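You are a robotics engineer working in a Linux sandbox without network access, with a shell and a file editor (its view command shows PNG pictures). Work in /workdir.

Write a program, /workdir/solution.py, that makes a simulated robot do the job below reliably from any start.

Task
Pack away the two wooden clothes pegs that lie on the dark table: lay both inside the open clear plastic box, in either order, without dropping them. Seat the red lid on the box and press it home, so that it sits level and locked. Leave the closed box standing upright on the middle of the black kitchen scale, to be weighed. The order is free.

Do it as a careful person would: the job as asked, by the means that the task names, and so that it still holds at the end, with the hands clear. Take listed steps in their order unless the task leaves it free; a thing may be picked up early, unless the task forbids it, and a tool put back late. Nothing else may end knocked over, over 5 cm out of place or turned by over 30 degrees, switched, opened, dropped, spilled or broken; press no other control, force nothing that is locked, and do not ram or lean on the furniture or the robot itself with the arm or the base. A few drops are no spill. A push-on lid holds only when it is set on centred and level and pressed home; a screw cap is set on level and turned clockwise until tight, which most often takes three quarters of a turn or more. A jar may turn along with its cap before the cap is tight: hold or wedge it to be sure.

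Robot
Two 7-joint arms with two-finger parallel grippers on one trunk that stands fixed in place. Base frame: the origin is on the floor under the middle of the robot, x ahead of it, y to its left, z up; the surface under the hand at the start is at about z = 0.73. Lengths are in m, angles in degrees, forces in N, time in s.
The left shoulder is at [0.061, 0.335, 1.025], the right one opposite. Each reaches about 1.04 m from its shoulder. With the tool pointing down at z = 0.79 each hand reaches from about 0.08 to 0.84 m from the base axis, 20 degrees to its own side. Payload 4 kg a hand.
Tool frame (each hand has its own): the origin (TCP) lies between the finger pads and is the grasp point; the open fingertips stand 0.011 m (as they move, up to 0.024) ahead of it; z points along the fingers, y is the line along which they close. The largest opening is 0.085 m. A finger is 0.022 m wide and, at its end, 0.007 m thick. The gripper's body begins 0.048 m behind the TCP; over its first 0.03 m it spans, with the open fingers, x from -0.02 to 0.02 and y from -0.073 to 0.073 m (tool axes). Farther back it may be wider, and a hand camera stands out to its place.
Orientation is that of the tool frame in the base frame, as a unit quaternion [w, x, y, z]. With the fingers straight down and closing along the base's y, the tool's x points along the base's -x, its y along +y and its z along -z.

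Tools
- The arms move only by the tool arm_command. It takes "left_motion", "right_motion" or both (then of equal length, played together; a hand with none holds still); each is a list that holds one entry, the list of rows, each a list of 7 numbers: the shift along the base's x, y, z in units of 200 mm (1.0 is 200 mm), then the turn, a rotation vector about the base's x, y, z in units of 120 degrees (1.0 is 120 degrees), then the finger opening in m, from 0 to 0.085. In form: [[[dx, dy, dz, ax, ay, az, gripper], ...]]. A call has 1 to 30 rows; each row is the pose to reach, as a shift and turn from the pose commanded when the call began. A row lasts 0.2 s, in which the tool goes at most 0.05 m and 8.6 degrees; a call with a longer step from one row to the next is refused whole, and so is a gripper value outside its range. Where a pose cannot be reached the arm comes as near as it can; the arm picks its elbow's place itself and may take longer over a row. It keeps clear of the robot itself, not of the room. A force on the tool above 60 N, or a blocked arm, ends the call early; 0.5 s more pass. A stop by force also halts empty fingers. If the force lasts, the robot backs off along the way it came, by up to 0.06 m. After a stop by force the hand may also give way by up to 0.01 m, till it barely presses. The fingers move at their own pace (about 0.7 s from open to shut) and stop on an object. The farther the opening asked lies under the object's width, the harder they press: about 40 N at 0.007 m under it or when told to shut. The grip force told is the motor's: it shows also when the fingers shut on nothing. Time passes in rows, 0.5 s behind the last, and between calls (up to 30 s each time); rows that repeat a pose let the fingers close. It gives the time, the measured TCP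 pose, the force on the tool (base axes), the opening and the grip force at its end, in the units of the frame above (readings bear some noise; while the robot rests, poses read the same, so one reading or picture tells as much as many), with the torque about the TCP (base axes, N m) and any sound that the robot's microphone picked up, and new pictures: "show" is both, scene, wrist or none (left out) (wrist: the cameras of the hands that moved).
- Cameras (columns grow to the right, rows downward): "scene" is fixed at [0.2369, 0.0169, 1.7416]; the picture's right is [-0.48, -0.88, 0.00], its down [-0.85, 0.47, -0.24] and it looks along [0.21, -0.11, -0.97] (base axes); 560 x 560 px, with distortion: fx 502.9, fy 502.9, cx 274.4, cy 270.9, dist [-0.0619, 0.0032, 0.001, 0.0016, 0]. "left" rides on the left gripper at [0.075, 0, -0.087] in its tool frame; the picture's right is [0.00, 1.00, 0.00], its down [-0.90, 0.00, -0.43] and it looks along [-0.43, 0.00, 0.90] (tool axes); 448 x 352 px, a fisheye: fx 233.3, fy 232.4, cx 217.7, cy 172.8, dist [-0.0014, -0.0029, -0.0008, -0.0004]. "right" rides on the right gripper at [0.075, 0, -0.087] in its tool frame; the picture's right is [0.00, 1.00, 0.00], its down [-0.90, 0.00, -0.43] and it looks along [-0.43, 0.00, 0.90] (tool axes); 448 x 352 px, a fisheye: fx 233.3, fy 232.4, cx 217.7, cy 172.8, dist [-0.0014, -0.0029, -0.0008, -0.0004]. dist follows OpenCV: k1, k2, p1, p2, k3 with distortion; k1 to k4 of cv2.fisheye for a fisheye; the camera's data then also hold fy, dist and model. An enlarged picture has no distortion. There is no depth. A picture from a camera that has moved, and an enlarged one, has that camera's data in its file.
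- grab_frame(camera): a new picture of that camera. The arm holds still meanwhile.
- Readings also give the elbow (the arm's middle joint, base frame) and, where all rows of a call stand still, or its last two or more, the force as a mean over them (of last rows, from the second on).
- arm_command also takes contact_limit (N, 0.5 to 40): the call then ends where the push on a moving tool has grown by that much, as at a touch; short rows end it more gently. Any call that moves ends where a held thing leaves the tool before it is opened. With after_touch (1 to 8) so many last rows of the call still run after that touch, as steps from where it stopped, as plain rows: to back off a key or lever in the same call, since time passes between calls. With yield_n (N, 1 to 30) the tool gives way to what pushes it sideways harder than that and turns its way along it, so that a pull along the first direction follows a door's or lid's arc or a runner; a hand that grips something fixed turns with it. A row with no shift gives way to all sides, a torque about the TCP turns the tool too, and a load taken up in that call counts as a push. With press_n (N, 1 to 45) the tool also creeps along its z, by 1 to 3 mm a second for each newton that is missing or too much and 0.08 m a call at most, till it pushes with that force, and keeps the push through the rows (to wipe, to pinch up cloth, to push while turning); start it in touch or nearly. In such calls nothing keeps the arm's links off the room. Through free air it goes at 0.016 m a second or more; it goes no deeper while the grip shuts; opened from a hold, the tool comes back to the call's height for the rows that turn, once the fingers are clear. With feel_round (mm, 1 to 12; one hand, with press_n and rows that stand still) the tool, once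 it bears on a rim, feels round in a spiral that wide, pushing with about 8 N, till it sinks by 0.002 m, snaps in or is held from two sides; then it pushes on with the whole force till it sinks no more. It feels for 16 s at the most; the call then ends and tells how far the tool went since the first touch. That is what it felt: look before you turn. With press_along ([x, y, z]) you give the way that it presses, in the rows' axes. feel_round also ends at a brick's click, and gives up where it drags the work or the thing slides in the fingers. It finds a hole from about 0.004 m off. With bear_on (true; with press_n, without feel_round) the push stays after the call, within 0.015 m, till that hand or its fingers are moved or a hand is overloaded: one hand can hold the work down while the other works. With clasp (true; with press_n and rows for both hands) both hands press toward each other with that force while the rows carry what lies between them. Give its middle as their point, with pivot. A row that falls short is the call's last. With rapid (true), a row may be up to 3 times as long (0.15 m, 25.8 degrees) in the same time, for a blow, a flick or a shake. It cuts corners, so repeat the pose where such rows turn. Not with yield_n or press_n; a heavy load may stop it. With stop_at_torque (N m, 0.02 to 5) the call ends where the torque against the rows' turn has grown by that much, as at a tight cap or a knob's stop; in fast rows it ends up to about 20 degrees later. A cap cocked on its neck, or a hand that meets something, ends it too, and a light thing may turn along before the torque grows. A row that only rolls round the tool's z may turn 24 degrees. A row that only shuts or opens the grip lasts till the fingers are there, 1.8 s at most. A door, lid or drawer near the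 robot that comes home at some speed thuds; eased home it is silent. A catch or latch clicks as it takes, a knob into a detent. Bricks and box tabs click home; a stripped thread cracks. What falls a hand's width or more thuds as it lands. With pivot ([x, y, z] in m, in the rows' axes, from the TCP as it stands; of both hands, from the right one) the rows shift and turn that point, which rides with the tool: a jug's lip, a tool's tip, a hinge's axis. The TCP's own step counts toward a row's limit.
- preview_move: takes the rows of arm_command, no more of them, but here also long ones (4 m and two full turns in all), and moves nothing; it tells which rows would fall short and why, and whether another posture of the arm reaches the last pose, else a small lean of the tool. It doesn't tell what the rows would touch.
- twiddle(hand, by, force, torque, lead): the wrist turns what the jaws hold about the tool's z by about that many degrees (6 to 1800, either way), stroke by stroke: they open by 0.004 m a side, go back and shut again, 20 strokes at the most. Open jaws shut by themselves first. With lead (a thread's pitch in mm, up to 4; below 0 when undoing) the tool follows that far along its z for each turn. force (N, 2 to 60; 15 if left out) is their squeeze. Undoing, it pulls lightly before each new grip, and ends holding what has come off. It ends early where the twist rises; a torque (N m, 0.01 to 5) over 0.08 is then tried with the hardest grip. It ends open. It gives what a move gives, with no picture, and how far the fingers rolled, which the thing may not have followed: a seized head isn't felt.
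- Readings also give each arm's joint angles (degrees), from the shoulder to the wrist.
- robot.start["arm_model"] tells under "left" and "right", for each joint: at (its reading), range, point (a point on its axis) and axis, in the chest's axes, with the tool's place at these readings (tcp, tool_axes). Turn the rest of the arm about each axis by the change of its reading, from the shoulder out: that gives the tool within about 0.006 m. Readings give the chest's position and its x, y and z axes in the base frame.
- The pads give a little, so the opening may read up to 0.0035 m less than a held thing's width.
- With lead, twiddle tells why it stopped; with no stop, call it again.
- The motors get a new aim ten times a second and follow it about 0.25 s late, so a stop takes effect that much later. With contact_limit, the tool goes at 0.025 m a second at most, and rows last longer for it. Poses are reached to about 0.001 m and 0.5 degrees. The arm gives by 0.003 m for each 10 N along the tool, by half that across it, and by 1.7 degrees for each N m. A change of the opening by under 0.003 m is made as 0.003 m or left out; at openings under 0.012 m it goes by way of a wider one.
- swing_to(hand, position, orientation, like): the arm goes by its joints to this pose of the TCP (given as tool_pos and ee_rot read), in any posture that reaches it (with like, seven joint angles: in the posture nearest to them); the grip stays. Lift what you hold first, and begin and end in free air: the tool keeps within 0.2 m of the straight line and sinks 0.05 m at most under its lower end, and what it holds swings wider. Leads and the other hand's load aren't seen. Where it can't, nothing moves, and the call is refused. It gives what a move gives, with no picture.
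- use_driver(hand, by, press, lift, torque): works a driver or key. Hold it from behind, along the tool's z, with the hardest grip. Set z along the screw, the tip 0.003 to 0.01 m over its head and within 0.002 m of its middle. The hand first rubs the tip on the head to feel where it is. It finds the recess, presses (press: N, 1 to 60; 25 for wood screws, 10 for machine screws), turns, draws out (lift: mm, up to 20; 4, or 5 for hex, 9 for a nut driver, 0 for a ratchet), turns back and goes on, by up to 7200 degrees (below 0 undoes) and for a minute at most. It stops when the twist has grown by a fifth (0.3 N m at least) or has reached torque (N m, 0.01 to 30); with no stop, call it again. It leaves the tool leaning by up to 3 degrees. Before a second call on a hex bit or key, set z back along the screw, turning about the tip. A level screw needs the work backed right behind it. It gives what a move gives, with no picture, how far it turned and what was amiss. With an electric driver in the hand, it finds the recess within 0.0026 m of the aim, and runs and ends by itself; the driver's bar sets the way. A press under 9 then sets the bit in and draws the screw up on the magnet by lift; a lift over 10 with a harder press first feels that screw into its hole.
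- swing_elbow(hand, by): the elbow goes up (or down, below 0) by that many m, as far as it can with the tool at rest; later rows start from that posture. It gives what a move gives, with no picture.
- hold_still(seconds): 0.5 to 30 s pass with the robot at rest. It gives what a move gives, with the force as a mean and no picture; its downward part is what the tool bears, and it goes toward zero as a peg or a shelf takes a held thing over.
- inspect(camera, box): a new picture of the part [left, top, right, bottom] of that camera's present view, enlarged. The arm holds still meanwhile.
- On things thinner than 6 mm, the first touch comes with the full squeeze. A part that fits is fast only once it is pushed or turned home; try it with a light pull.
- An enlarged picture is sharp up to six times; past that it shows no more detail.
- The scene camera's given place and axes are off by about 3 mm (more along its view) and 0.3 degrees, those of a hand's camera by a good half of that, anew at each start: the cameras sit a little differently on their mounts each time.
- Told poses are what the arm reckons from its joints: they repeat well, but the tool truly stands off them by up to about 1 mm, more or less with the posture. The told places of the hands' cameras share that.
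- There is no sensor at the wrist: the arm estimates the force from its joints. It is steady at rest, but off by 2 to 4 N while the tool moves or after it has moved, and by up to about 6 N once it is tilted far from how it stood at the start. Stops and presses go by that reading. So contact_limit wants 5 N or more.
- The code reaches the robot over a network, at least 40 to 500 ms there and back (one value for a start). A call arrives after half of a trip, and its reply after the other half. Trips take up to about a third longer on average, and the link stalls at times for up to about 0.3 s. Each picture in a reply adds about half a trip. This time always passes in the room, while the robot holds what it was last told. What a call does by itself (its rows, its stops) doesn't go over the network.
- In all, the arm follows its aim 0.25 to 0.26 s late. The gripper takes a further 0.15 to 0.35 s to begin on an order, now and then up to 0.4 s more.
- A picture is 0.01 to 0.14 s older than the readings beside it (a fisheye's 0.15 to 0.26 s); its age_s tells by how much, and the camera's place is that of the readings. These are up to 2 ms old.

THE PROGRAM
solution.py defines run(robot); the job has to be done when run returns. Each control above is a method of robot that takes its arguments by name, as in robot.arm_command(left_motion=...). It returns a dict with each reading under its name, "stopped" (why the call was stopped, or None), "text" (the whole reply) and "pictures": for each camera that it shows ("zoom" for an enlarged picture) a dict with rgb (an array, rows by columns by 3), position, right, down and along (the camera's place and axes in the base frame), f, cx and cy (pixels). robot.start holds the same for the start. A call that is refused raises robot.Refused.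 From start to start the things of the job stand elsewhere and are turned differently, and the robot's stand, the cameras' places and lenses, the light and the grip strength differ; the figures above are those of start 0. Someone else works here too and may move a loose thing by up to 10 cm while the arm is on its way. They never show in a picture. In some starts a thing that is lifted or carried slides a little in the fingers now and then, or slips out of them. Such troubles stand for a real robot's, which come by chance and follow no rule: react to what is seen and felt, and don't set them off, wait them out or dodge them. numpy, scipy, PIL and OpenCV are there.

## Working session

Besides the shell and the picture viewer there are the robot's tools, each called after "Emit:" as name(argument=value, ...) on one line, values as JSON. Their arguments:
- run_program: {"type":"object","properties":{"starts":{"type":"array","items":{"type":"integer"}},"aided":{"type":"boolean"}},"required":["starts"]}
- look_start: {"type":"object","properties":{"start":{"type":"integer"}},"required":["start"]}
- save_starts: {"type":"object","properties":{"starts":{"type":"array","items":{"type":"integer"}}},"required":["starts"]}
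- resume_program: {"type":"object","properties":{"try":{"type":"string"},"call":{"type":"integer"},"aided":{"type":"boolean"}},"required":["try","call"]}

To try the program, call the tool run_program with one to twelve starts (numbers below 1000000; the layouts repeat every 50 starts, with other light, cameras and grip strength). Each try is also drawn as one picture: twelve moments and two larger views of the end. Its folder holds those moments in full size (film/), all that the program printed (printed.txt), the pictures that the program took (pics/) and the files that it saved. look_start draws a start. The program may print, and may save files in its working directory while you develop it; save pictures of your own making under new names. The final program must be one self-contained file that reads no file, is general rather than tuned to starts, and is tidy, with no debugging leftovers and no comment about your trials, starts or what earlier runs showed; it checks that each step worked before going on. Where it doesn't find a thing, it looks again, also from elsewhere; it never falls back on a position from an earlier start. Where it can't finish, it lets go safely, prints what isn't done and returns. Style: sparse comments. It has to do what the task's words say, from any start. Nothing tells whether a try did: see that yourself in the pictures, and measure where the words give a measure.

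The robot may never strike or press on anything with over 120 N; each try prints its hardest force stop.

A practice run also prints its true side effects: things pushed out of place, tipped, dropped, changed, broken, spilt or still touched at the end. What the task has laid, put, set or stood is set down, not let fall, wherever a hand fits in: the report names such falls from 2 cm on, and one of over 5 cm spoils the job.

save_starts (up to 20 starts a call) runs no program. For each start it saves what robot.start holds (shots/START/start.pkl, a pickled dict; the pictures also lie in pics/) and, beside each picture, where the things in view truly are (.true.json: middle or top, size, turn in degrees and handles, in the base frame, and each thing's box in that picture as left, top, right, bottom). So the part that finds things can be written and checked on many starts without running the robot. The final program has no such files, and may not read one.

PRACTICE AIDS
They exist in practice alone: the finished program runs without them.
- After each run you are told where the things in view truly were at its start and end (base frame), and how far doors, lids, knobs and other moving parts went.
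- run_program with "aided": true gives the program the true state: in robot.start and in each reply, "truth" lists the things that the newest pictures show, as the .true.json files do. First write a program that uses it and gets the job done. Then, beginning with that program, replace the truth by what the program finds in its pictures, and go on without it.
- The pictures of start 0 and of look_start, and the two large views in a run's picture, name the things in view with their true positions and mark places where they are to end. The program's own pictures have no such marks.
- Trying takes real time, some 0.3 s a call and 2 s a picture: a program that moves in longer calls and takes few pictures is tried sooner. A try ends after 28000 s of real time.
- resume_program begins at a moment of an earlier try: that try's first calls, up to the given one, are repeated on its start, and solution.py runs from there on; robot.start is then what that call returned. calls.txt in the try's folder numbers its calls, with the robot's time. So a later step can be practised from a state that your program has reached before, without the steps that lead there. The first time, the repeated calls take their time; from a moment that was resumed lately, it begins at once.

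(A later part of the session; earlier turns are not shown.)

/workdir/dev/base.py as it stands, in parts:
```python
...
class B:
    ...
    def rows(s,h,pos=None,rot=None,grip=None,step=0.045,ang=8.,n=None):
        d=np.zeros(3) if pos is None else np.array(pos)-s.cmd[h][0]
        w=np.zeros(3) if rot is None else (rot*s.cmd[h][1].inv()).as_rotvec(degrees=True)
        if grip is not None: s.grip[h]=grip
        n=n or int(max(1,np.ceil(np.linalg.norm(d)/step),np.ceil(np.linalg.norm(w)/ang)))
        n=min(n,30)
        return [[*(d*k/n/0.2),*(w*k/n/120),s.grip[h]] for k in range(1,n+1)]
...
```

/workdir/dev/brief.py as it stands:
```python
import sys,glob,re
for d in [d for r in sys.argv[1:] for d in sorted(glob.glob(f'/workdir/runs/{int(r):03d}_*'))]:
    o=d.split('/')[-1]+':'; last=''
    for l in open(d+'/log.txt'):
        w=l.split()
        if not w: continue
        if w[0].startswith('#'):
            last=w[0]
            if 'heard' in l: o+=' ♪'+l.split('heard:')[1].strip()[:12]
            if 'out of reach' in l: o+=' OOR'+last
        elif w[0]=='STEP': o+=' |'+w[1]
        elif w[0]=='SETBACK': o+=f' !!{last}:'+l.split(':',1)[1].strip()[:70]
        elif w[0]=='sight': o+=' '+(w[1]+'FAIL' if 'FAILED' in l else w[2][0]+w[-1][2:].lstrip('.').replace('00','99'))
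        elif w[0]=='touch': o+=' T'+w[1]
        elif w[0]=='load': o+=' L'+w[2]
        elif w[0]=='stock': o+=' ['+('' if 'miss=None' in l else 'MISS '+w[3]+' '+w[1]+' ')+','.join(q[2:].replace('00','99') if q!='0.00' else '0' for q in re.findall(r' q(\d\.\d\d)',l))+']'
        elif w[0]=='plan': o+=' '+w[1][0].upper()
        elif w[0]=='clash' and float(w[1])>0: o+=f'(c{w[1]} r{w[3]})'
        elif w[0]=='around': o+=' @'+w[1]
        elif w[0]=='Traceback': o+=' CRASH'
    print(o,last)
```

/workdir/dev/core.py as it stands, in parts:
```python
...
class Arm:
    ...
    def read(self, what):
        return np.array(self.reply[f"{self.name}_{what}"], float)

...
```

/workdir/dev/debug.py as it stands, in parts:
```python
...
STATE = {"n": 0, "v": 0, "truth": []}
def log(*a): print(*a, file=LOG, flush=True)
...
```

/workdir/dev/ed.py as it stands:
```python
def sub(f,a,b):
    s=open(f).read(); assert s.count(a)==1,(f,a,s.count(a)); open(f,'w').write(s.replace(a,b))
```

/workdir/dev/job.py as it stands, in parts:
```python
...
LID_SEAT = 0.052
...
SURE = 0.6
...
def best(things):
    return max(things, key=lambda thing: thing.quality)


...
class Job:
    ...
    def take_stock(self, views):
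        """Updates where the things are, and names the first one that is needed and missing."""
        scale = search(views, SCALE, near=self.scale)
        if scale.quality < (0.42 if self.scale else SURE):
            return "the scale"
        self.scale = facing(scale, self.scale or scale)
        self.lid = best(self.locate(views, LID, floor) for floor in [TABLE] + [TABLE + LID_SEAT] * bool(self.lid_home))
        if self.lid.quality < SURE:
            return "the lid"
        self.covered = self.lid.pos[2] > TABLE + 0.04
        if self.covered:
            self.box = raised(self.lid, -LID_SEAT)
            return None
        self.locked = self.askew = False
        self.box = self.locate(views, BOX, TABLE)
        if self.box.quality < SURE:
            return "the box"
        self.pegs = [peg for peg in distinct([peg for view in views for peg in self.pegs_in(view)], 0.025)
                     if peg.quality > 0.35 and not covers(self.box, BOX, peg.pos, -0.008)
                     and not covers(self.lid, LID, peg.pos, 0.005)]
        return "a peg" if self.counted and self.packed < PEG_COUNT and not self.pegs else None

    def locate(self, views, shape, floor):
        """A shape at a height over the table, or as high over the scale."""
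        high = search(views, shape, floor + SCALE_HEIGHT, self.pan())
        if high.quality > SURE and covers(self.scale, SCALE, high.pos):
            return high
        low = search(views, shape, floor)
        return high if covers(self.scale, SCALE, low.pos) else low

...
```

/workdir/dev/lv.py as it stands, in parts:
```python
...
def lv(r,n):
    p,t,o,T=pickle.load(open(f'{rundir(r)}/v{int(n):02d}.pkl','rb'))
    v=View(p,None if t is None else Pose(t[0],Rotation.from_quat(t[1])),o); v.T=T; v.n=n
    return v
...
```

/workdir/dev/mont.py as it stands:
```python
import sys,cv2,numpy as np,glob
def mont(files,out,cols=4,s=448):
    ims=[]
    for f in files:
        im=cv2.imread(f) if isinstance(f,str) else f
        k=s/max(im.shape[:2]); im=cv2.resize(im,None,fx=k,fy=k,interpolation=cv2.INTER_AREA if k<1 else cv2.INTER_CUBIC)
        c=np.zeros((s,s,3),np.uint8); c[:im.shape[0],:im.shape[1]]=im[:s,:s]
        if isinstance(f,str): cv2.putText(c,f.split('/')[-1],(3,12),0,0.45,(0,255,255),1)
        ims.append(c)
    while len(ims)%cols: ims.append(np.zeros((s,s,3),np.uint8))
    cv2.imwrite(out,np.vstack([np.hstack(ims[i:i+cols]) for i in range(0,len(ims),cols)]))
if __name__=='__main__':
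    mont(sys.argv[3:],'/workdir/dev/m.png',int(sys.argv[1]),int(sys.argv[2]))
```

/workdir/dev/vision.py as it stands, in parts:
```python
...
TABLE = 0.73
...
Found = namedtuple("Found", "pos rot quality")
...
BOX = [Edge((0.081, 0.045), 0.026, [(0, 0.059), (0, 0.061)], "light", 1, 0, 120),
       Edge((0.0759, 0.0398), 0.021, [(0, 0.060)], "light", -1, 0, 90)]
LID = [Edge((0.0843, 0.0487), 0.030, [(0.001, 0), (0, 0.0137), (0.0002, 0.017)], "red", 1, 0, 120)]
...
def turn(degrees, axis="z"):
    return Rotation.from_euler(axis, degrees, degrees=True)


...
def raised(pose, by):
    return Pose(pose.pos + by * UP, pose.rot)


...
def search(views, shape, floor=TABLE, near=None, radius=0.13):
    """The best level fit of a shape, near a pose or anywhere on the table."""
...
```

```bash
cd /workdir/dev && cat debug.py lg.sh lv.py ed.py build.sh; ls /workdir; ls /workdir/* | head -50
```

```text
# ---- dev only
import pickle, time, traceback
np.set_printoptions(precision=4, suppress=True, linewidth=200)
LOG = open("log.txt", "w")
STATE = {"n": 0, "v": 0, "truth": []}
def log(*a): print(*a, file=LOG, flush=True)
def fmt(t):
    if t is None: return "None"
    return f"{np.round(t.pos,4)} y{yaw_of(t):.1f} t{tilt_of(t):.1f}" + (f" q{t.quality:.2f}" if hasattr(t, "quality") else "")
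class Spy:
    def __init__(s, robot): s._r = robot; s.start = robot.start; s.Refused = robot.Refused
    def __getattr__(s, name):
        def call(**kw):
            r = getattr(s._r, name)(**kw); STATE["n"] += 1
            if name == "arm_command":
                h = "left" if "left_motion" in kw else "right"
                extra = [l.replace("the force on the tool changed by as much as was asked; the commanded pose now lies on the row's line, as far along as", "TOUCH")[:150] for l in r["text"].split("\n") if not l.startswith(("left_", "right_", "chest", "time_s", "left joints", "right joints"))]
                e = Rotation.from_quat(np.roll(r[h + "_ee_rot"], -1)).as_euler("ZYX", degrees=True)
                log(f"  #{STATE['n']} t{r['time_s']} {h[0]} n{len(kw[h+'_motion'][0])} {r[h+'_tool_pos']} [{e[0]:.1f} {-e[1]:.1f} {wrap(e[2]-180):.1f}] F{np.round(r[h+'_force']).astype(int)} w{r[h+'_width']} J{np.round(r[h+'_joint angles']).astype(int)} E{np.round(r[h+'_elbow'],2)}", *extra)
            if name == "swing_to":
                h = kw["hand"]; log(f"  #{STATE['n']} t{r['time_s']} {h[0]} elbow {r[h+'_tool_pos']} J{np.round(r[h+'_joint angles']).astype(int)} E{np.round(r[h+'_elbow'],2)}", r["stopped"])
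            t = r.get("truth")
            if t and name == "grab_frame":
                t = t.get("things", t) if isinstance(t, dict) else t
                STATE["truth"] = t
                log("     TRUE", *[f"{x['name'][-3:]}{x['centre']} y{x['yaw']} t{x['tilt']}" for x in t if x["name"] in ("lid", "kit box", "clothes peg")])
            return r
        return call
_vi = View.__init__
def _init(s, picture, tool=None, opening=0.0):
    _vi(s, picture, tool, opening); s.n = STATE["v"]; STATE["v"] += 1
    pickle.dump((picture, None if tool is None else (tool.pos, tool.rot.as_quat()), opening, STATE["truth"]), open(f"v{s.n:02d}.pkl", "wb")); STATE["last"] = s
View.__init__ = _init
NAMES = {id(BOX): "box", id(LID): "lid", id(SCALE): "scale", id(PEG): "peg"}
def _wrap(name, before=None, after=None):
    f = getattr(Job, name)
    def g(s, *a, **k):
        if before: before(s, *a, **k)
        r = f(s, *a, **k)
        if after: after(s, r, *a, **k)
        return r
    g.__name__ = name
    setattr(Job, name, g)
_sight, _sl = sight, sight_level
def sight(v, sh, t):
    try: r = _sight(v, sh, t)
    except Setback:
        log(f"   sight v{v.n} {NAMES[id(sh)]} FAILED from {fmt(t)}"); raise
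    log(f"   sight v{v.n} {NAMES[id(sh)]} {fmt(r)}"); return r
def sight_level(v, sh, t):
    r = _sl(v, sh, t)
    if sh: log(f"      => {fmt(r)}")
    return r
_td = Arm.touch_down
def _td2(s, p):
    r = _td(s, p); log(f"   touch {r*1e3:.1f} z={s.pose.pos[2]}"); return r
Arm.touch_down = _td2
_wrap("take_stock", None, lambda s, r, vs: log(f" stock v{vs[-1].n} miss={r} scale {fmt(s.scale)} box {fmt(s.box)} lid {fmt(s.lid)} pegs", [fmt(p) for p in s.pegs], "packed", s.packed))
_wrap("cheapest", None, lambda s, r, *a: log(f"  plan {r.arm.name} cost {r.cost:.2f} hold {r.hold.pos} {r.hold.rot.as_euler('ZYX',degrees=True).round()} open {r.opening} goal {fmt(r.goal)}"))
_wrap("calibrate", None, lambda s, r: log("  calib", *[a.camera_shift for a in s.arms], s.scene_shift))
_wrap("next_step", None, lambda s, r: log("STEP", r and r.__name__))
_wrap("recover", lambda s: log("SETBACK", traceback.format_exc().strip().split("\n")[-1]))
_wa = box_load
def box_load(v, b):
    r = _wa(v, b); log(f"   load v{v.n} {r[0]:.2f}"); return r
def _cl(s, r, t):
    c = s.clutter; n = STATE["v"] - 1
    pickle.dump([(k.pos, k.rot.as_quat(), NAMES[id(sh)]) for k, sh in s.known()] + [s.scene.n], open(f"k{n:02d}.pkl", "wb")); log(f"   around v{n}")
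_wrap("look_around", None, _cl)
_wrap("cheapest", None, lambda s, r, p, sh, t: log(f"  clash {s.clash(sh, t, sweep(sh, t, r)):.2f} room {s.clutter.room(sweep(sh, t, r)).min():.3f}"))
MAX_SETBACKS = 5
_run = run
def run(robot):
    t0 = time.process_time()
    try: _run(Spy(robot))
    except Exception: log(traceback.format_exc()); print(traceback.format_exc()[-100:])
    log("cpu", time.process_time() - t0)
#!/bin/bash
# lg.sh run start from to
awk -v a=$3 -v b=$4 '/^  #/{n=substr($1,2)+0} n>=a&&n<=b' /workdir/runs/$(printf %03d $1)_start$2/log.txt | sed -E 's/ J\[[^]]*\] E\[[^]]*\]//; s/ t[0-9]+\.[0-9] ([lr]) / \1 /; s/; the commanded pose.*//; s/ t0(\.0)?\b//g; s/ +/ /g; s/ the tool got//' | grep -v "=>" | cut -c1-${5:-200}
import pickle,sys,glob
from core import *
from mont import mont
np.set_printoptions(precision=4,suppress=True,linewidth=200)
def rundir(r): r=str(r).split('/'); return glob.glob(f'/workdir/runs/{int(r[0]):03d}_start'+(r[1] if len(r)>1 else '*'))[0]
def lv(r,n):
    p,t,o,T=pickle.load(open(f'{rundir(r)}/v{int(n):02d}.pkl','rb'))
    v=View(p,None if t is None else Pose(t[0],Rotation.from_quat(t[1])),o); v.T=T; v.n=n
    return v
def fmt(t): return f"{np.round(t.pos,4)} y{yaw_of(t):.1f} t{tilt_of(t):.1f}" + (f" q{t.quality:.2f}" if hasattr(t, "quality") else "")
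def draw(v,shape=None,pose=None,k=2,im=None):
    if im is None: im=cv2.resize(v.rgb.astype(np.uint8)[...,::-1],None,fx=k,fy=k,interpolation=cv2.INTER_CUBIC)
    for e in shape or []:
        p,a,o,s=edge_offsets(v,e,pose,0.003)[:4]
        for q,oo,ss in zip((v.project(p)+.5)*k-.5,o,s): cv2.circle(im,tuple(int(round(c)) for c in q),1,(0,255,0) if ss and abs(oo)<0.0015 else (0,0,255),-1)
    return im
if __name__=='__main__':
    ims=[]
    for a in sys.argv[3:]:
        r,ns=a.split(':')
        for n in ns.split(','):
            im=draw(lv(r,n)); cv2.putText(im,f'{r}:{n}',(5,30),0,1,(0,255,255),2); ims.append(im)
    mont(ims,'/workdir/dev/m.png',int(sys.argv[1]),int(sys.argv[2]))
def sub(f,a,b):
    s=open(f).read(); assert s.count(a)==1,(f,a,s.count(a)); open(f,'w').write(s.replace(a,b))
#!/bin/bash
cd /workdir/dev && cat vision.py motion.py job.py > core.py && cat core.py "$@" > ../solution.py && python3 -m pyflakes core.py 2>/dev/null; python3 -c "import core"
dev
pics
runs
shots
solution.py
start0
/workdir/solution.py

/workdir/dev:
base.py
brief.py
build.sh
cal.py
cal2.py
cl.py
core.py
debug.py
e1.py
ed.py
errs.py
ev.py
h.py
job.py
lg.sh
lv.py
m.png
m0.png
m18.png
m27.png
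m36.png
m45.png
m9.png
mont.py
motion.py
o1.py
o2.py
p0.txt
p1.txt
plan_test.py
s3.py
slides.py
summ.py
summ2.py
t.py
t2.py
t3.py
vision.py
x1.py
x2.py
x3.py

/workdir/pics:

/workdir/runs:
004_start1
005_start1
```

```bash
cd /workdir/dev && grep -E "stock|STEP" ../runs/031_start44/log.txt | cut -c1-260 | sed -n 1,20p; grep -E "stock|STEP" ../runs/031_start44/log.txt | cut -c1-260 | tail -6; ./lg.sh 31 44 150 185 220; python3 lv.py 3 560 31/44:41,42,43
```

```text
 stock v0 miss=None scale [0.4164 0.0311 0.73  ] y-0.1 t0.0 q0.72 box [ 0.4182 -0.1492  0.73  ] y0.3 t0.0 q1.00 lid [0.3677 0.2338 0.73  ] y0.7 t0.0 q0.94 pegs ['[ 0.5931 -0.0189  0.73  ] y-16.2 t0.0 q0.90', '[ 0.3855 -0.2486  0.73  ] y7.9 t0.0 q0.81'] packed 
STEP calibrate
 stock v5 miss=None scale [0.4073 0.0305 0.73  ] y-0.1 t0.0 q0.76 box [ 0.409  -0.1498  0.73  ] y0.3 t0.0 q1.00 lid [0.358  0.2332 0.73  ] y0.6 t0.0 q1.00 pegs ['[ 0.584  -0.0196  0.73  ] y-16.3 t0.0 q0.90', '[ 0.3763 -0.2494  0.73  ] y8.2 t0.0 q0.81'] packed 
STEP place_box
 stock v13 miss=None scale [0.4072 0.0305 0.73  ] y-0.1 t0.0 q0.75 box [0.4244 0.0317 0.748 ] y1.3 t0.0 q1.00 lid [0.3582 0.2332 0.73  ] y0.6 t0.0 q0.99 pegs ['[ 0.5849 -0.0197  0.73  ] y-16.6 t0.0 q0.86', '[ 0.3764 -0.2492  0.73  ] y8.0 t0.0 q0.82'] packed 0
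STEP pack_peg
 stock v22 miss=None scale [0.4073 0.0306 0.73  ] y-0.0 t0.0 q0.76 box [0.4244 0.032  0.748 ] y1.2 t0.0 q1.00 lid [0.3583 0.2332 0.73  ] y0.6 t0.0 q0.97 pegs ['[ 0.3764 -0.2492  0.73  ] y8.2 t0.0 q0.81'] packed 1
STEP pack_peg
 stock v31 miss=None scale [0.4073 0.0307 0.73  ] y0.1 t0.0 q0.76 box [0.4247 0.0318 0.748 ] y0.8 t0.0 q1.00 lid [0.3584 0.2333 0.73  ] y0.4 t0.0 q0.95 pegs [] packed 2
STEP seat_lid
 stock v41 miss=the box scale [0.407  0.0305 0.73  ] y-0.0 t0.0 q0.66 box [0.425  0.0305 0.748 ] y-0.0 t0.0 q0.00 lid [0.4448 0.0205 0.748 ] y1.1 t0.0 q0.84 pegs [] packed 2
 stock v42 miss=None scale [0.407  0.0305 0.73  ] y-0.1 t0.0 q0.66 box [0.4253 0.0315 0.748 ] y0.6 t0.0 lid [0.4253 0.0315 0.8   ] y0.6 t0.0 q1.00 pegs [] packed 2
STEP press_lid
 stock v45 miss=the box scale [0.407  0.0308 0.73  ] y0.2 t0.0 q0.65 box [0.425  0.0308 0.748 ] y0.2 t0.0 q0.00 lid [0.4452 0.02   0.748 ] y1.2 t0.0 q0.83 pegs [] packed 2
 stock v46 miss=None scale [0.407  0.0307 0.73  ] y0.1 t0.0 q0.65 box [0.426  0.0311 0.748 ] y0.4 t0.0 lid [0.426  0.0311 0.8   ] y0.4 t0.0 q1.00 pegs [] packed 2
STEP press_lid
 stock v49 miss=the box scale [0.4071 0.0305 0.73  ] y-0.0 t0.0 q0.65 box [0.4251 0.0305 0.748 ] y-0.0 t0.0 q0.00 lid [0.4457 0.0198 0.748 ] y1.1 t0.0 q0.78 pegs [] packed 2
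 stock v50 miss=None scale [0.407  0.0306 0.73  ] y-0.1 t0.0 q0.64 box [0.4264 0.0311 0.748 ] y0.5 t0.0 lid [0.4264 0.0311 0.8   ] y0.5 t0.0 q1.00 pegs [] packed 2
STEP press_lid
 stock v53 miss=the box scale [0.407  0.0303 0.73  ] y-0.1 t0.0 q0.65 box [0.425  0.0303 0.748 ] y-0.1 t0.0 q0.00 lid [0.4463 0.0191 0.748 ] y1.1 t0.0 q0.82 pegs [] packed 2
STEP press_lid
 stock v101 miss=the box scale [0.4073 0.0302 0.73  ] y-0.1 t0.0 q0.65 box [0.4253 0.0302 0.748 ] y-0.1 t0.0 q0.00 lid [0.4491 0.015  0.748 ] y1.0 t0.0 q0.79 pegs [] packed 2
 stock v102 miss=None scale [0.4073 0.0301 0.73  ] y-0.2 t0.0 q0.66 box [0.4291 0.0267 0.748 ] y0.1 t0.0 lid [0.4291 0.0267 0.8   ] y0.1 t0.0 q1.00 pegs [] packed 2
STEP press_lid
 stock v105 miss=None scale [0.4073 0.0304 0.73  ] y0.0 t0.0 q0.68 box [0.4292 0.0278 0.748 ] y0.9 t0.0 lid [0.4292 0.0278 0.8   ] y0.9 t0.0 q0.80 pegs [] packed 2
STEP None
 #151 l n12 [0.4256, -0.0118, 0.8374] [0.0 0.1 -0.1] F[ 0 -1 1] w0.012 stopped in row 7 (left hand): TOUCH
 #152 l n9 [0.4256, -0.0119, 0.8374] [0.0 0.1 -0.1] F[ 0 -2 0] w0.012 stopped in row 4 (left hand): TOUCH
 touch 0.2 z=0.8374
 #153 l n3 [0.4259, -0.0119, 0.8382] [0.5 0.1 -0.1] F[ 0 -2 -1] w0.0241
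 #154 l n4 [0.4254, -0.0121, 0.909] [0.5 0.2 -0.2] F[-1 -2 -1] w0.0241
 #155 l n16 [0.3494, 0.5104, 1.0494] [-0.2 -0.5 -0.0] F[-1 -3 0] w0.0241
 TRUE peg[0.405, 0.03, 0.757] y-131.0 box[0.426, 0.031, 0.778] y0.0 peg[0.445, 0.032, 0.757] y-132.0
 stock v41 miss=the box scale [0.407 0.0305 0.73 ] y-0.0 q0.66 box [0.425 0.0305 0.748 ] y-0.0 q0.00 lid [0.4448 0.0205 0.748 ] y1.1 q0.84 pegs [] packed 2
 #157 l n12 [0.35, 0.1297, 1.0003] [-0.1 -0.2 -0.0] F[ 0 -1 0] w0.0852
 TRUE peg[0.405, 0.03, 0.757] y-131.0 box[0.426, 0.031, 0.778] y0.0 peg[0.445, 0.032, 0.757] y-132.0 lid[0.426, 0.031, 0.809] y-180.0
 stock v42 miss=None scale [0.407 0.0305 0.73 ] y-0.1 q0.66 box [0.4253 0.0315 0.748 ] y0.6 lid [0.4253 0.0315 0.8 ] y0.6 q1.00 pegs [] packed 2
STEP press_lid
 #160 l n14 [0.4253, 0.0616, 0.9296] [-89.2 0.3 -0.0] F[-1 -1 0] w0.0852
 TRUE peg[0.405, 0.03, 0.757] y-131.0 box[0.426, 0.031, 0.778] y0.0 peg[0.445, 0.032, 0.757] y-132.0 lid[0.426, 0.031, 0.809] y-180.0
 sight v43 lid [0.4248 0.031 0.8006] y0.7.5 q1.00
 #163 l n2 [0.4252, 0.0315, 0.8678] [-89.2 0.2 0.2] F[ 0 -1 0] w0.0
 TRUE peg[0.405, 0.03, 0.757] y-131.0 box[0.426, 0.031, 0.778] y0.0 peg[0.445, 0.032, 0.757] y-132.0 lid[0.426, 0.031, 0.809] y-180.0
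 sight v44 lid [0.4253 0.0315 0.8002] y1.1 t1.1 q0.99
 #166 l n8 [0.4248, 0.0305, 0.8451] [-89.4 0.2 0.1] F[-1 -1 1] w0.0
 #167 l n16 [0.4245, 0.0311, 0.8368] [-89.4 0.2 0.1] F[ 0 -1 2] w0.0 stopped in row 11 (left hand): TOUCH
 #168 l n9 [0.4246, 0.0311, 0.8368] [-88.7 0.1 0.1] F[ 0 -1 2] w0.0 stopped in row 4 (left hand): TOUCH
 touch -0.2 z=0.8368
 #169 l n12 [0.4256, 0.0304, 0.8353] [-88.7 0.4 0.2] F[-2 1 18] w0.0 heard: snap
 #170 l n3 [0.4249, 0.0308, 0.8858] [-88.8 0.4 -0.1] F[ 0 -3 -1] w0.0
 #171 l n16 [0.3499, 0.5102, 1.0501] [0.1 0.2 -0.1] F[ 0 -3 0] w0.0
 TRUE peg[0.405, 0.029, 0.757] y-130.0 box[0.426, 0.03, 0.778] y0.0 peg[0.446, 0.031, 0.757] y-132.0
 stock v45 miss=the box scale [0.407 0.0308 0.73 ] y0.2 q0.65 box [0.425 0.0308 0.748 ] y0.2 q0.00 lid [0.4452 0.02 0.748 ] y1.2 q0.83 pegs [] packed 2
 #173 l n12 [0.3498, 0.1294, 0.9999] [-0.2 -0.3 0.1] F[-1 0 -1] w0.0852
 TRUE peg[0.405, 0.029, 0.757] y-130.0 box[0.426, 0.03, 0.778] y0.0 peg[0.446, 0.031, 0.757] y-132.0 lid[0.426, 0.03, 0.807] y-180.0
 stock v46 miss=None scale [0.407 0.0307 0.73 ] y0.1 q0.65 box [0.426 0.0311 0.748 ] y0.4 lid [0.426 0.0311 0.8 ] y0.4 q1.00 pegs [] packed 2
STEP press_lid
 #176 l n14 [0.426, 0.0612, 0.9293] [-89.4 0.4 0.1] F[ 0 -2 0] w0.0852
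 TRUE peg[0.405, 0.029, 0.757] y-130.0 box[0.426, 0.03, 0.778] y0.0 peg[0.446, 0.031, 0.757] y-132.0 lid[0.426, 0.03, 0.807] y-180.0
 sight v47 lid [0.4253 0.0302 0.7995] y0.5.1 q1.00
 #179 l n2 [0.4248, 0.0301, 0.8668] [-89.7 0.3 0.3] F[ 0 -2 0] w0.0
 TRUE peg[0.405, 0.029, 0.757] y-130.0 box[0.426, 0.03, 0.778] y0.0 peg[0.446, 0.031, 0.757] y-132.0 lid[0.426, 0.03, 0.807] y-180.0
 sight v48 lid [0.426 0.0311 0.7993] y1.3 t2.0 q0.99
 #182 l n8 [0.4256, 0.0297, 0.8452] [-89.2 0.3 0.3] F[ 0 -2 0] w0.0
 #183 l n16 [0.4258, 0.0305, 0.8357] [-89.2 0.5 -0.2] F[ 0 -2 1] w0.0 stopped in row 12 (left hand): TOUCH
 #184 l n8 [0.4258, 0.0305, 0.8357] [-89.2 0.5 -0.2] F[ 0 -2 1] w0.0 stopped in row 4 (left hand): TOUCH
 touch -1.3 z=0.8357
 #185 l n12 [0.4264, 0.0299, 0.8351] [-89.2 0.4 -0.1] F[-4 2 19] w0.0
```

View /workdir/dev/m.png

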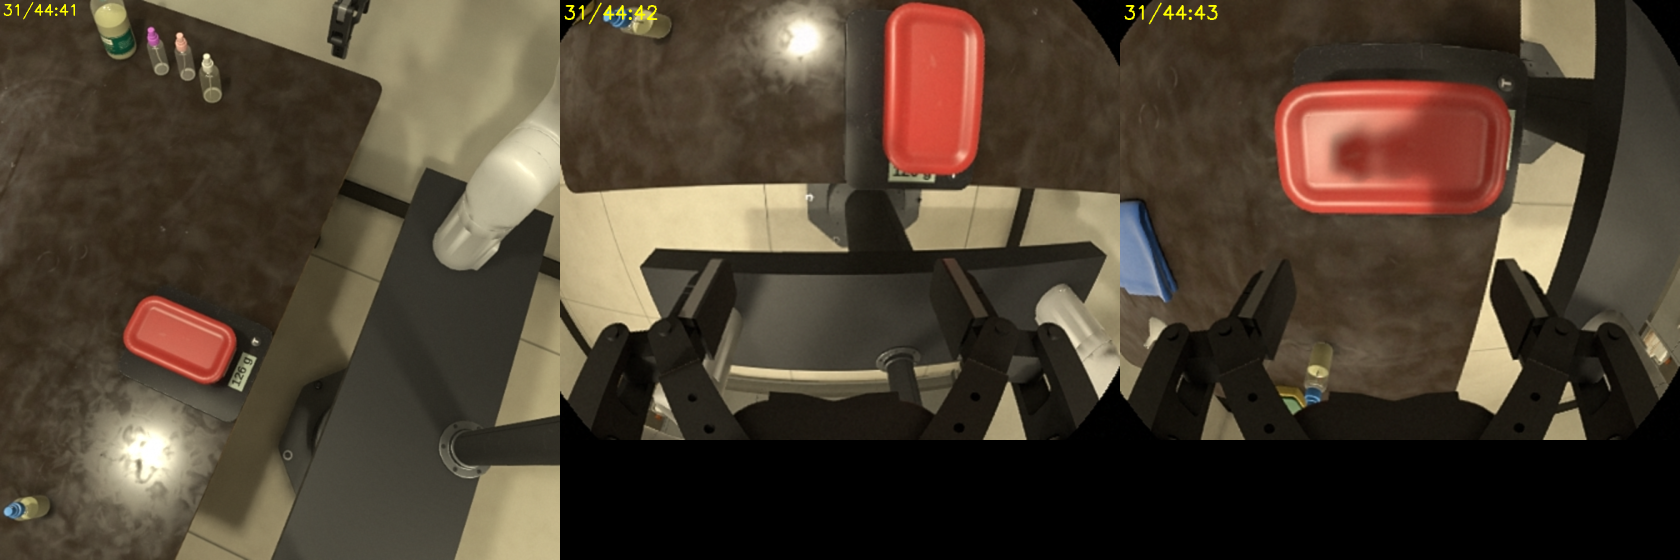

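```bash
cd /workdir/dev && for s in 35 41 42 43 49; do echo == $s; grep -B12 -m1 "FAILED" ../runs/031_start$s/log.txt | grep -E "TRUE|FAILED" | tail -3 | cut -c1-230; done; grep -c . ../runs/020_start35/log.txt; python3 brief.py 20 | sed -E 's/ \[[0-9,]*\]//g; s/ [bpls][0-9]{2}//g' | grep start35
```

```text
== 35
     TRUE peg[0.772, -0.074, 0.735] y81.0 t0 box[0.411, 0.081, 0.778] y-179.0 t0 peg[0.681, 0.046, 0.735] y48.0 t0
     TRUE peg[0.772, -0.074, 0.735] y81.0 t0 box[0.411, 0.081, 0.778] y-179.0 t0 peg[0.685, 0.117, 0.735] y50.0 t0 lid[0.36, 0.28, 0.738] y180.0 t0
   sight v18 peg FAILED from [0.6814 0.0459 0.73  ] y48.3 t0.0 q0.99
== 41
     TRUE peg[0.61, -0.086, 0.735] y170.0 t0 box[0.451, -0.304, 0.76] y-22.0 t0 peg[0.626, 0.024, 0.735] y88.0 t0
     TRUE peg[0.61, -0.086, 0.735] y170.0 t0 box[0.419, -0.236, 0.76] y-23.0 t0 peg[0.626, 0.024, 0.735] y88.0 t0
   sight v10 box FAILED from [ 0.4505 -0.3039  0.73  ] y158.0 t0.0 q0.81
== 42
     TRUE peg[0.844, -0.005, 0.735] y-28.0 t0 box[0.535, -0.206, 0.76] y-12.0 t0 peg[0.761, -0.164, 0.735] y102.0 t0
     TRUE peg[0.844, -0.005, 0.735] y-28.0 t0 box[0.629, -0.178, 0.76] y-13.0 t0 peg[0.761, -0.164, 0.735] y102.0 t0
   sight v10 box FAILED from [ 0.5355 -0.2068  0.73  ] y168.1 t0.0 q0.88
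== 43
     TRUE peg[0.891, -0.227, 0.735] y61.0 t0 box[0.501, -0.334, 0.76] y-52.0 t0 peg[0.779, -0.161, 0.735] y-62.0 t0
     TRUE peg[0.891, -0.227, 0.735] y61.0 t0 box[0.479, -0.246, 0.76] y-53.0 t0 peg[0.779, -0.161, 0.735] y-62.0 t0
   sight v10 box FAILED from [ 0.5    -0.3346  0.73  ] y128.3 t0.0 q1.00
== 49
     TRUE peg[0.685, -0.196, 0.735] y4.0 t0 box[0.55, -0.379, 0.76] y-163.0 t0 peg[0.722, -0.285, 0.735] y-17.0 t0
     TRUE peg[0.685, -0.196, 0.735] y4.0 t0 box[0.513, -0.317, 0.76] y-164.0 t0 peg[0.722, -0.285, 0.735] y-17.0 t0
   sight v10 box FAILED from [ 0.5488 -0.3792  0.73  ] y16.7 t0.0 q0.97
382
020_start35: |calibrate |place_box @v8 R T-0.4 |pack_peg @v16 L T-1.0 L1.06 |pack_peg @v25 R R T0.0 |pack_peg @v32 R T-1.1 L2.20 |seat_lid @v41 L(c1.89 r0.012) T0.1 !!#176:the left hand is empty |press_lid !!#183:the lid is not home |remove_lid L(c0.69 r0.015) T-0.6 T0.7 |count_pegs L1.86 |seat_lid @v58 L(c1.89 r0.012) T-0.0 T0.8 |press_lid T-0.0 ♪snap |place_box @v70 L T-0.9 T-0.7 |None #291
```

```bash
cd /workdir/dev && ls ../runs | tr '\n' ' '; du -sh ../runs; ls ../runs/031_start44 | grep -v pkl; cat brief.py
```

```text
004_start1 005_start1 006_start1 007_start1 008_start1 009_start1 010_start1 011_start0 012_start1 012_start26 013_start1 013_start11 013_start16 013_start2 014_start1 015_start11 015_start16 015_start2 015_start3 016_start17 016_start18 016_start28 016_start3 016_start37 016_start4 016_start5 016_start6 017_start10 017_start12 017_start13 017_start14 017_start15 017_start23 017_start24 017_start27 017_start39 017_start7 017_start8 017_start9 018_start24 019_start1 019_start11 019_start14 019_start19 019_start20 019_start27 020_start21 020_start22 020_start25 020_start29 020_start30 020_start31 020_start32 020_start33 020_start34 020_start35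 020_start36 020_start38 021_start35 022_start35 023_start33 023_start35 023_start36 023_start8 024_start33 024_start35 024_start8 025_start33 025_start35 025_start8 026_start35 027_start33 027_start35 027_start8 028_start35 029_start33 029_start35 029_start8 030_start33 030_start35 030_start8 031_start35 031_start40 031_start41 031_start42 031_start43 031_start44 031_start45 031_start46 031_start47 031_start48 031_start49 3.2G	../runs
calls.txt
film
film.png
log.txt
pics
printed.txt
solution.py
import sys,glob,re
for d in [d for r in sys.argv[1:] for d in sorted(glob.glob(f'/workdir/runs/{int(r):03d}_*'))]:
    o=d.split('/')[-1]+':'; last=''
    for l in open(d+'/log.txt'):
        w=l.split()
        if not w: continue
        if w[0].startswith('#'):
            last=w[0]
            if 'heard' in l: o+=' ♪'+l.split('heard:')[1].strip()[:12]
            if 'out of reach' in l: o+=' OOR'+last
        elif w[0]=='STEP': o+=' |'+w[1]
        elif w[0]=='SETBACK': o+=f' !!{last}:'+l.split(':',1)[1].strip()[:70]
        elif w[0]=='sight': o+=' '+(w[1]+'FAIL' if 'FAILED' in l else w[2][0]+w[-1][2:].lstrip('.').replace('00','99'))
        elif w[0]=='touch': o+=' T'+w[1]
        elif w[0]=='load': o+=' L'+w[2]
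        elif w[0]=='stock': o+=' ['+('' if 'miss=None' in l else 'MISS '+w[3]+' '+w[1]+' ')+','.join(q[2:].replace('00','99') if q!='0.00' else '0' for q in re.findall(r' q(\d\.\d\d)',l))+']'
        elif w[0]=='plan': o+=' '+w[1][0].upper()
        elif w[0]=='clash' and float(w[1])>0: o+=f'(c{w[1]} r{w[3]})'
        elif w[0]=='around': o+=' @'+w[1]
        elif w[0]=='Traceback': o+=' CRASH'
    print(o,last)
```

```bash
cd /workdir/dev && cat > t4.py <<'E'
import sys,re,glob
from lv import *
from multiprocessing import Pool
class R: start={f'{h}_width':0.085 for h in('left','right')}
def one(d):
    L=open(d+'/log.txt').read().split('\n')
    st=[l for l in L if l.startswith(' stock')]
    cal=[l for l in L if l.startswith('  calib')]
    if not cal: return ''
    shift=np.array(re.findall(r'\[([^\]]*)\]',cal[-1])[-1].split(),float)
    out=d.split('/')[-1]
    r=out.replace('_start','/')
    idx=[i for i,l in enumerate(L) if l.startswith('STEP seat_lid')]
    if not idx: return ''
    before=[l for l in L[:idx[0]] if l.startswith(' stock')]
    for group in (before,st):
        for l in group[::-1]:
            v=lv(r,int(l.split()[1][1:]))
            if v.tool is None: break
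        v.eye+=shift
        j=Job(R); m=re.search(r'scale \[([^\]]*)\] y(\S+)',st[-1]); j.scale=Found(np.array(m[1].split(),float),turn(float(m[2])),1)
        b=j.locate([v],BOX,TABLE); lo=j.locate([v],LID,TABLE); hi=j.locate([v],LID,TABLE+LID_SEAT)
        out+=f' | box {b.quality:.2f} lo {lo.quality:.2f} hi {hi.quality:.2f}'
    return out
ds=[d for r in (16,17,19,20,31) for d in sorted(glob.glob(f'/workdir/runs/{r:03d}_*'))]
with Pool(2) as p: res=[x for x in p.map(one,ds) if x]
a=np.array([[float(x) for x in re.findall(r'\d\.\d\d',l)] for l in res])
print(len(a)); print('min',a.min(0)); print('max',a.max(0)); print('med',np.median(a,0))
print('open: lo-hi',np.sort(a[:,1]-a[:,2])[:8]); print('closed: hi-lo',np.sort(a[:,5]-a[:,4])[:8])
E
time python3 t4.py
```

```text
49
min [0.6  0.9  0.41 0.   0.5  0.76]
max [1.   1.   0.69 0.6  0.77 1.  ]
med [0.9  1.   0.45 0.29 0.62 1.  ]
open: lo-hi [0.28 0.31 0.43 0.48 0.49 0.49 0.51 0.51]
closed: hi-lo [-0.01  0.26  0.27  0.3   0.3   0.31  0.32  0.33]
real	1m41.236s
user	2m51.744s
sys	0m4.038s
```

```bash
cd /workdir/dev && python3 - <<'E'
from ed import sub
sub('job.py','''        self.lid = best(self.locate(views, LID, floor) for floor in [TABLE] + [TABLE + LID_SEAT] * bool(self.lid_home))
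        if self.lid.quality < SURE:
            return "the lid"
        self.covered = self.lid.pos[2] > TABLE + 0.04
        if self.covered:
            self.box = raised(self.lid, -LID_SEAT)
            return None
        self.locked = self.askew = False
        self.box = self.locate(views, BOX, TABLE)
        if self.box.quality < SURE:
            return "the box"
''','''        self.lid = self.locate(views, LID, TABLE)
        if self.lid_home:
            seated = self.locate(views, LID, TABLE + LID_SEAT)
            self.lid = seated if seated.quality > self.lid.quality - 0.15 else self.lid
        if self.lid.quality < SURE:
            return "the lid"
        self.covered = self.lid.pos[2] > TABLE + 0.04
        if self.covered:
            self.box = raised(self.lid, -LID_SEAT)
            return None
        self.box = self.locate(views, BOX, TABLE)
        if self.box.quality < SURE:
            return "the box"
        self.locked = self.askew = False
''')
E
cat > fault.py <<'E'


# ---- dev only: lets one carried thing go, to exercise the recovery
_next = Job.next_step
def _next2(s):
    r = _next(s); STATE["step"] = r and r.__name__; return r
Job.next_step = _next2
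class Faulty:
    def __init__(s, robot):
        s._r = robot; s.start = robot.start; s.Refused = robot.Refused
        s.rng = np.random.default_rng(int(np.asarray(robot.start["pictures"]["scene"]["rgb"]).sum()) + SALT)
        s.step = s.rng.choice(KINDS); s.left = s.rng.uniform(*RANGES[s.step]); s.done = False
        log("FAULT planned", s.step, round(s.left, 3))
    def __getattr__(s, name): return getattr(s._r, name)
    def arm_command(s, **kw):
        key = "left_motion" if "left_motion" in kw else "right_motion"; rows = kw[key][0]; h = key[:-7]
        if not s.done and STATE.get("step") == s.step and rows[0][6] == 0:
            way = np.cumsum(np.linalg.norm(np.diff(np.array([[0, 0, 0]] + [r[:3] for r in rows]), axis=0), axis=1)) * 0.2
            if way[-1] > s.left:
                k = int(np.searchsorted(way, s.left)); s.done = True
                r = s._r.arm_command(**{**kw, key: [rows[:k + 1]]})
                s._r.arm_command(**{key: [[[0] * 6 + [r[h + "_width"] + 0.012]] * 3]})
                r = s._r.arm_command(**{key: [[[0] * 7] * 3]})
                log("FAULT done", r[h + "_tool_pos"]); print("fault", s.step)
                return r
            s.left -= way[-1]
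        return s._r.arm_command(**kw)
_run2 = run
def run(robot): _run2(Faulty(robot))
SALT = 0
KINDS = ["place_box", "pack_peg", "seat_lid"]
RANGES = {"place_box": (0.01, 0.25), "pack_peg": (0.01, 0.45), "seat_lid": (0.01, 0.3)}
E
./build.sh debug.py fault.py
```

```text
(no output)
```

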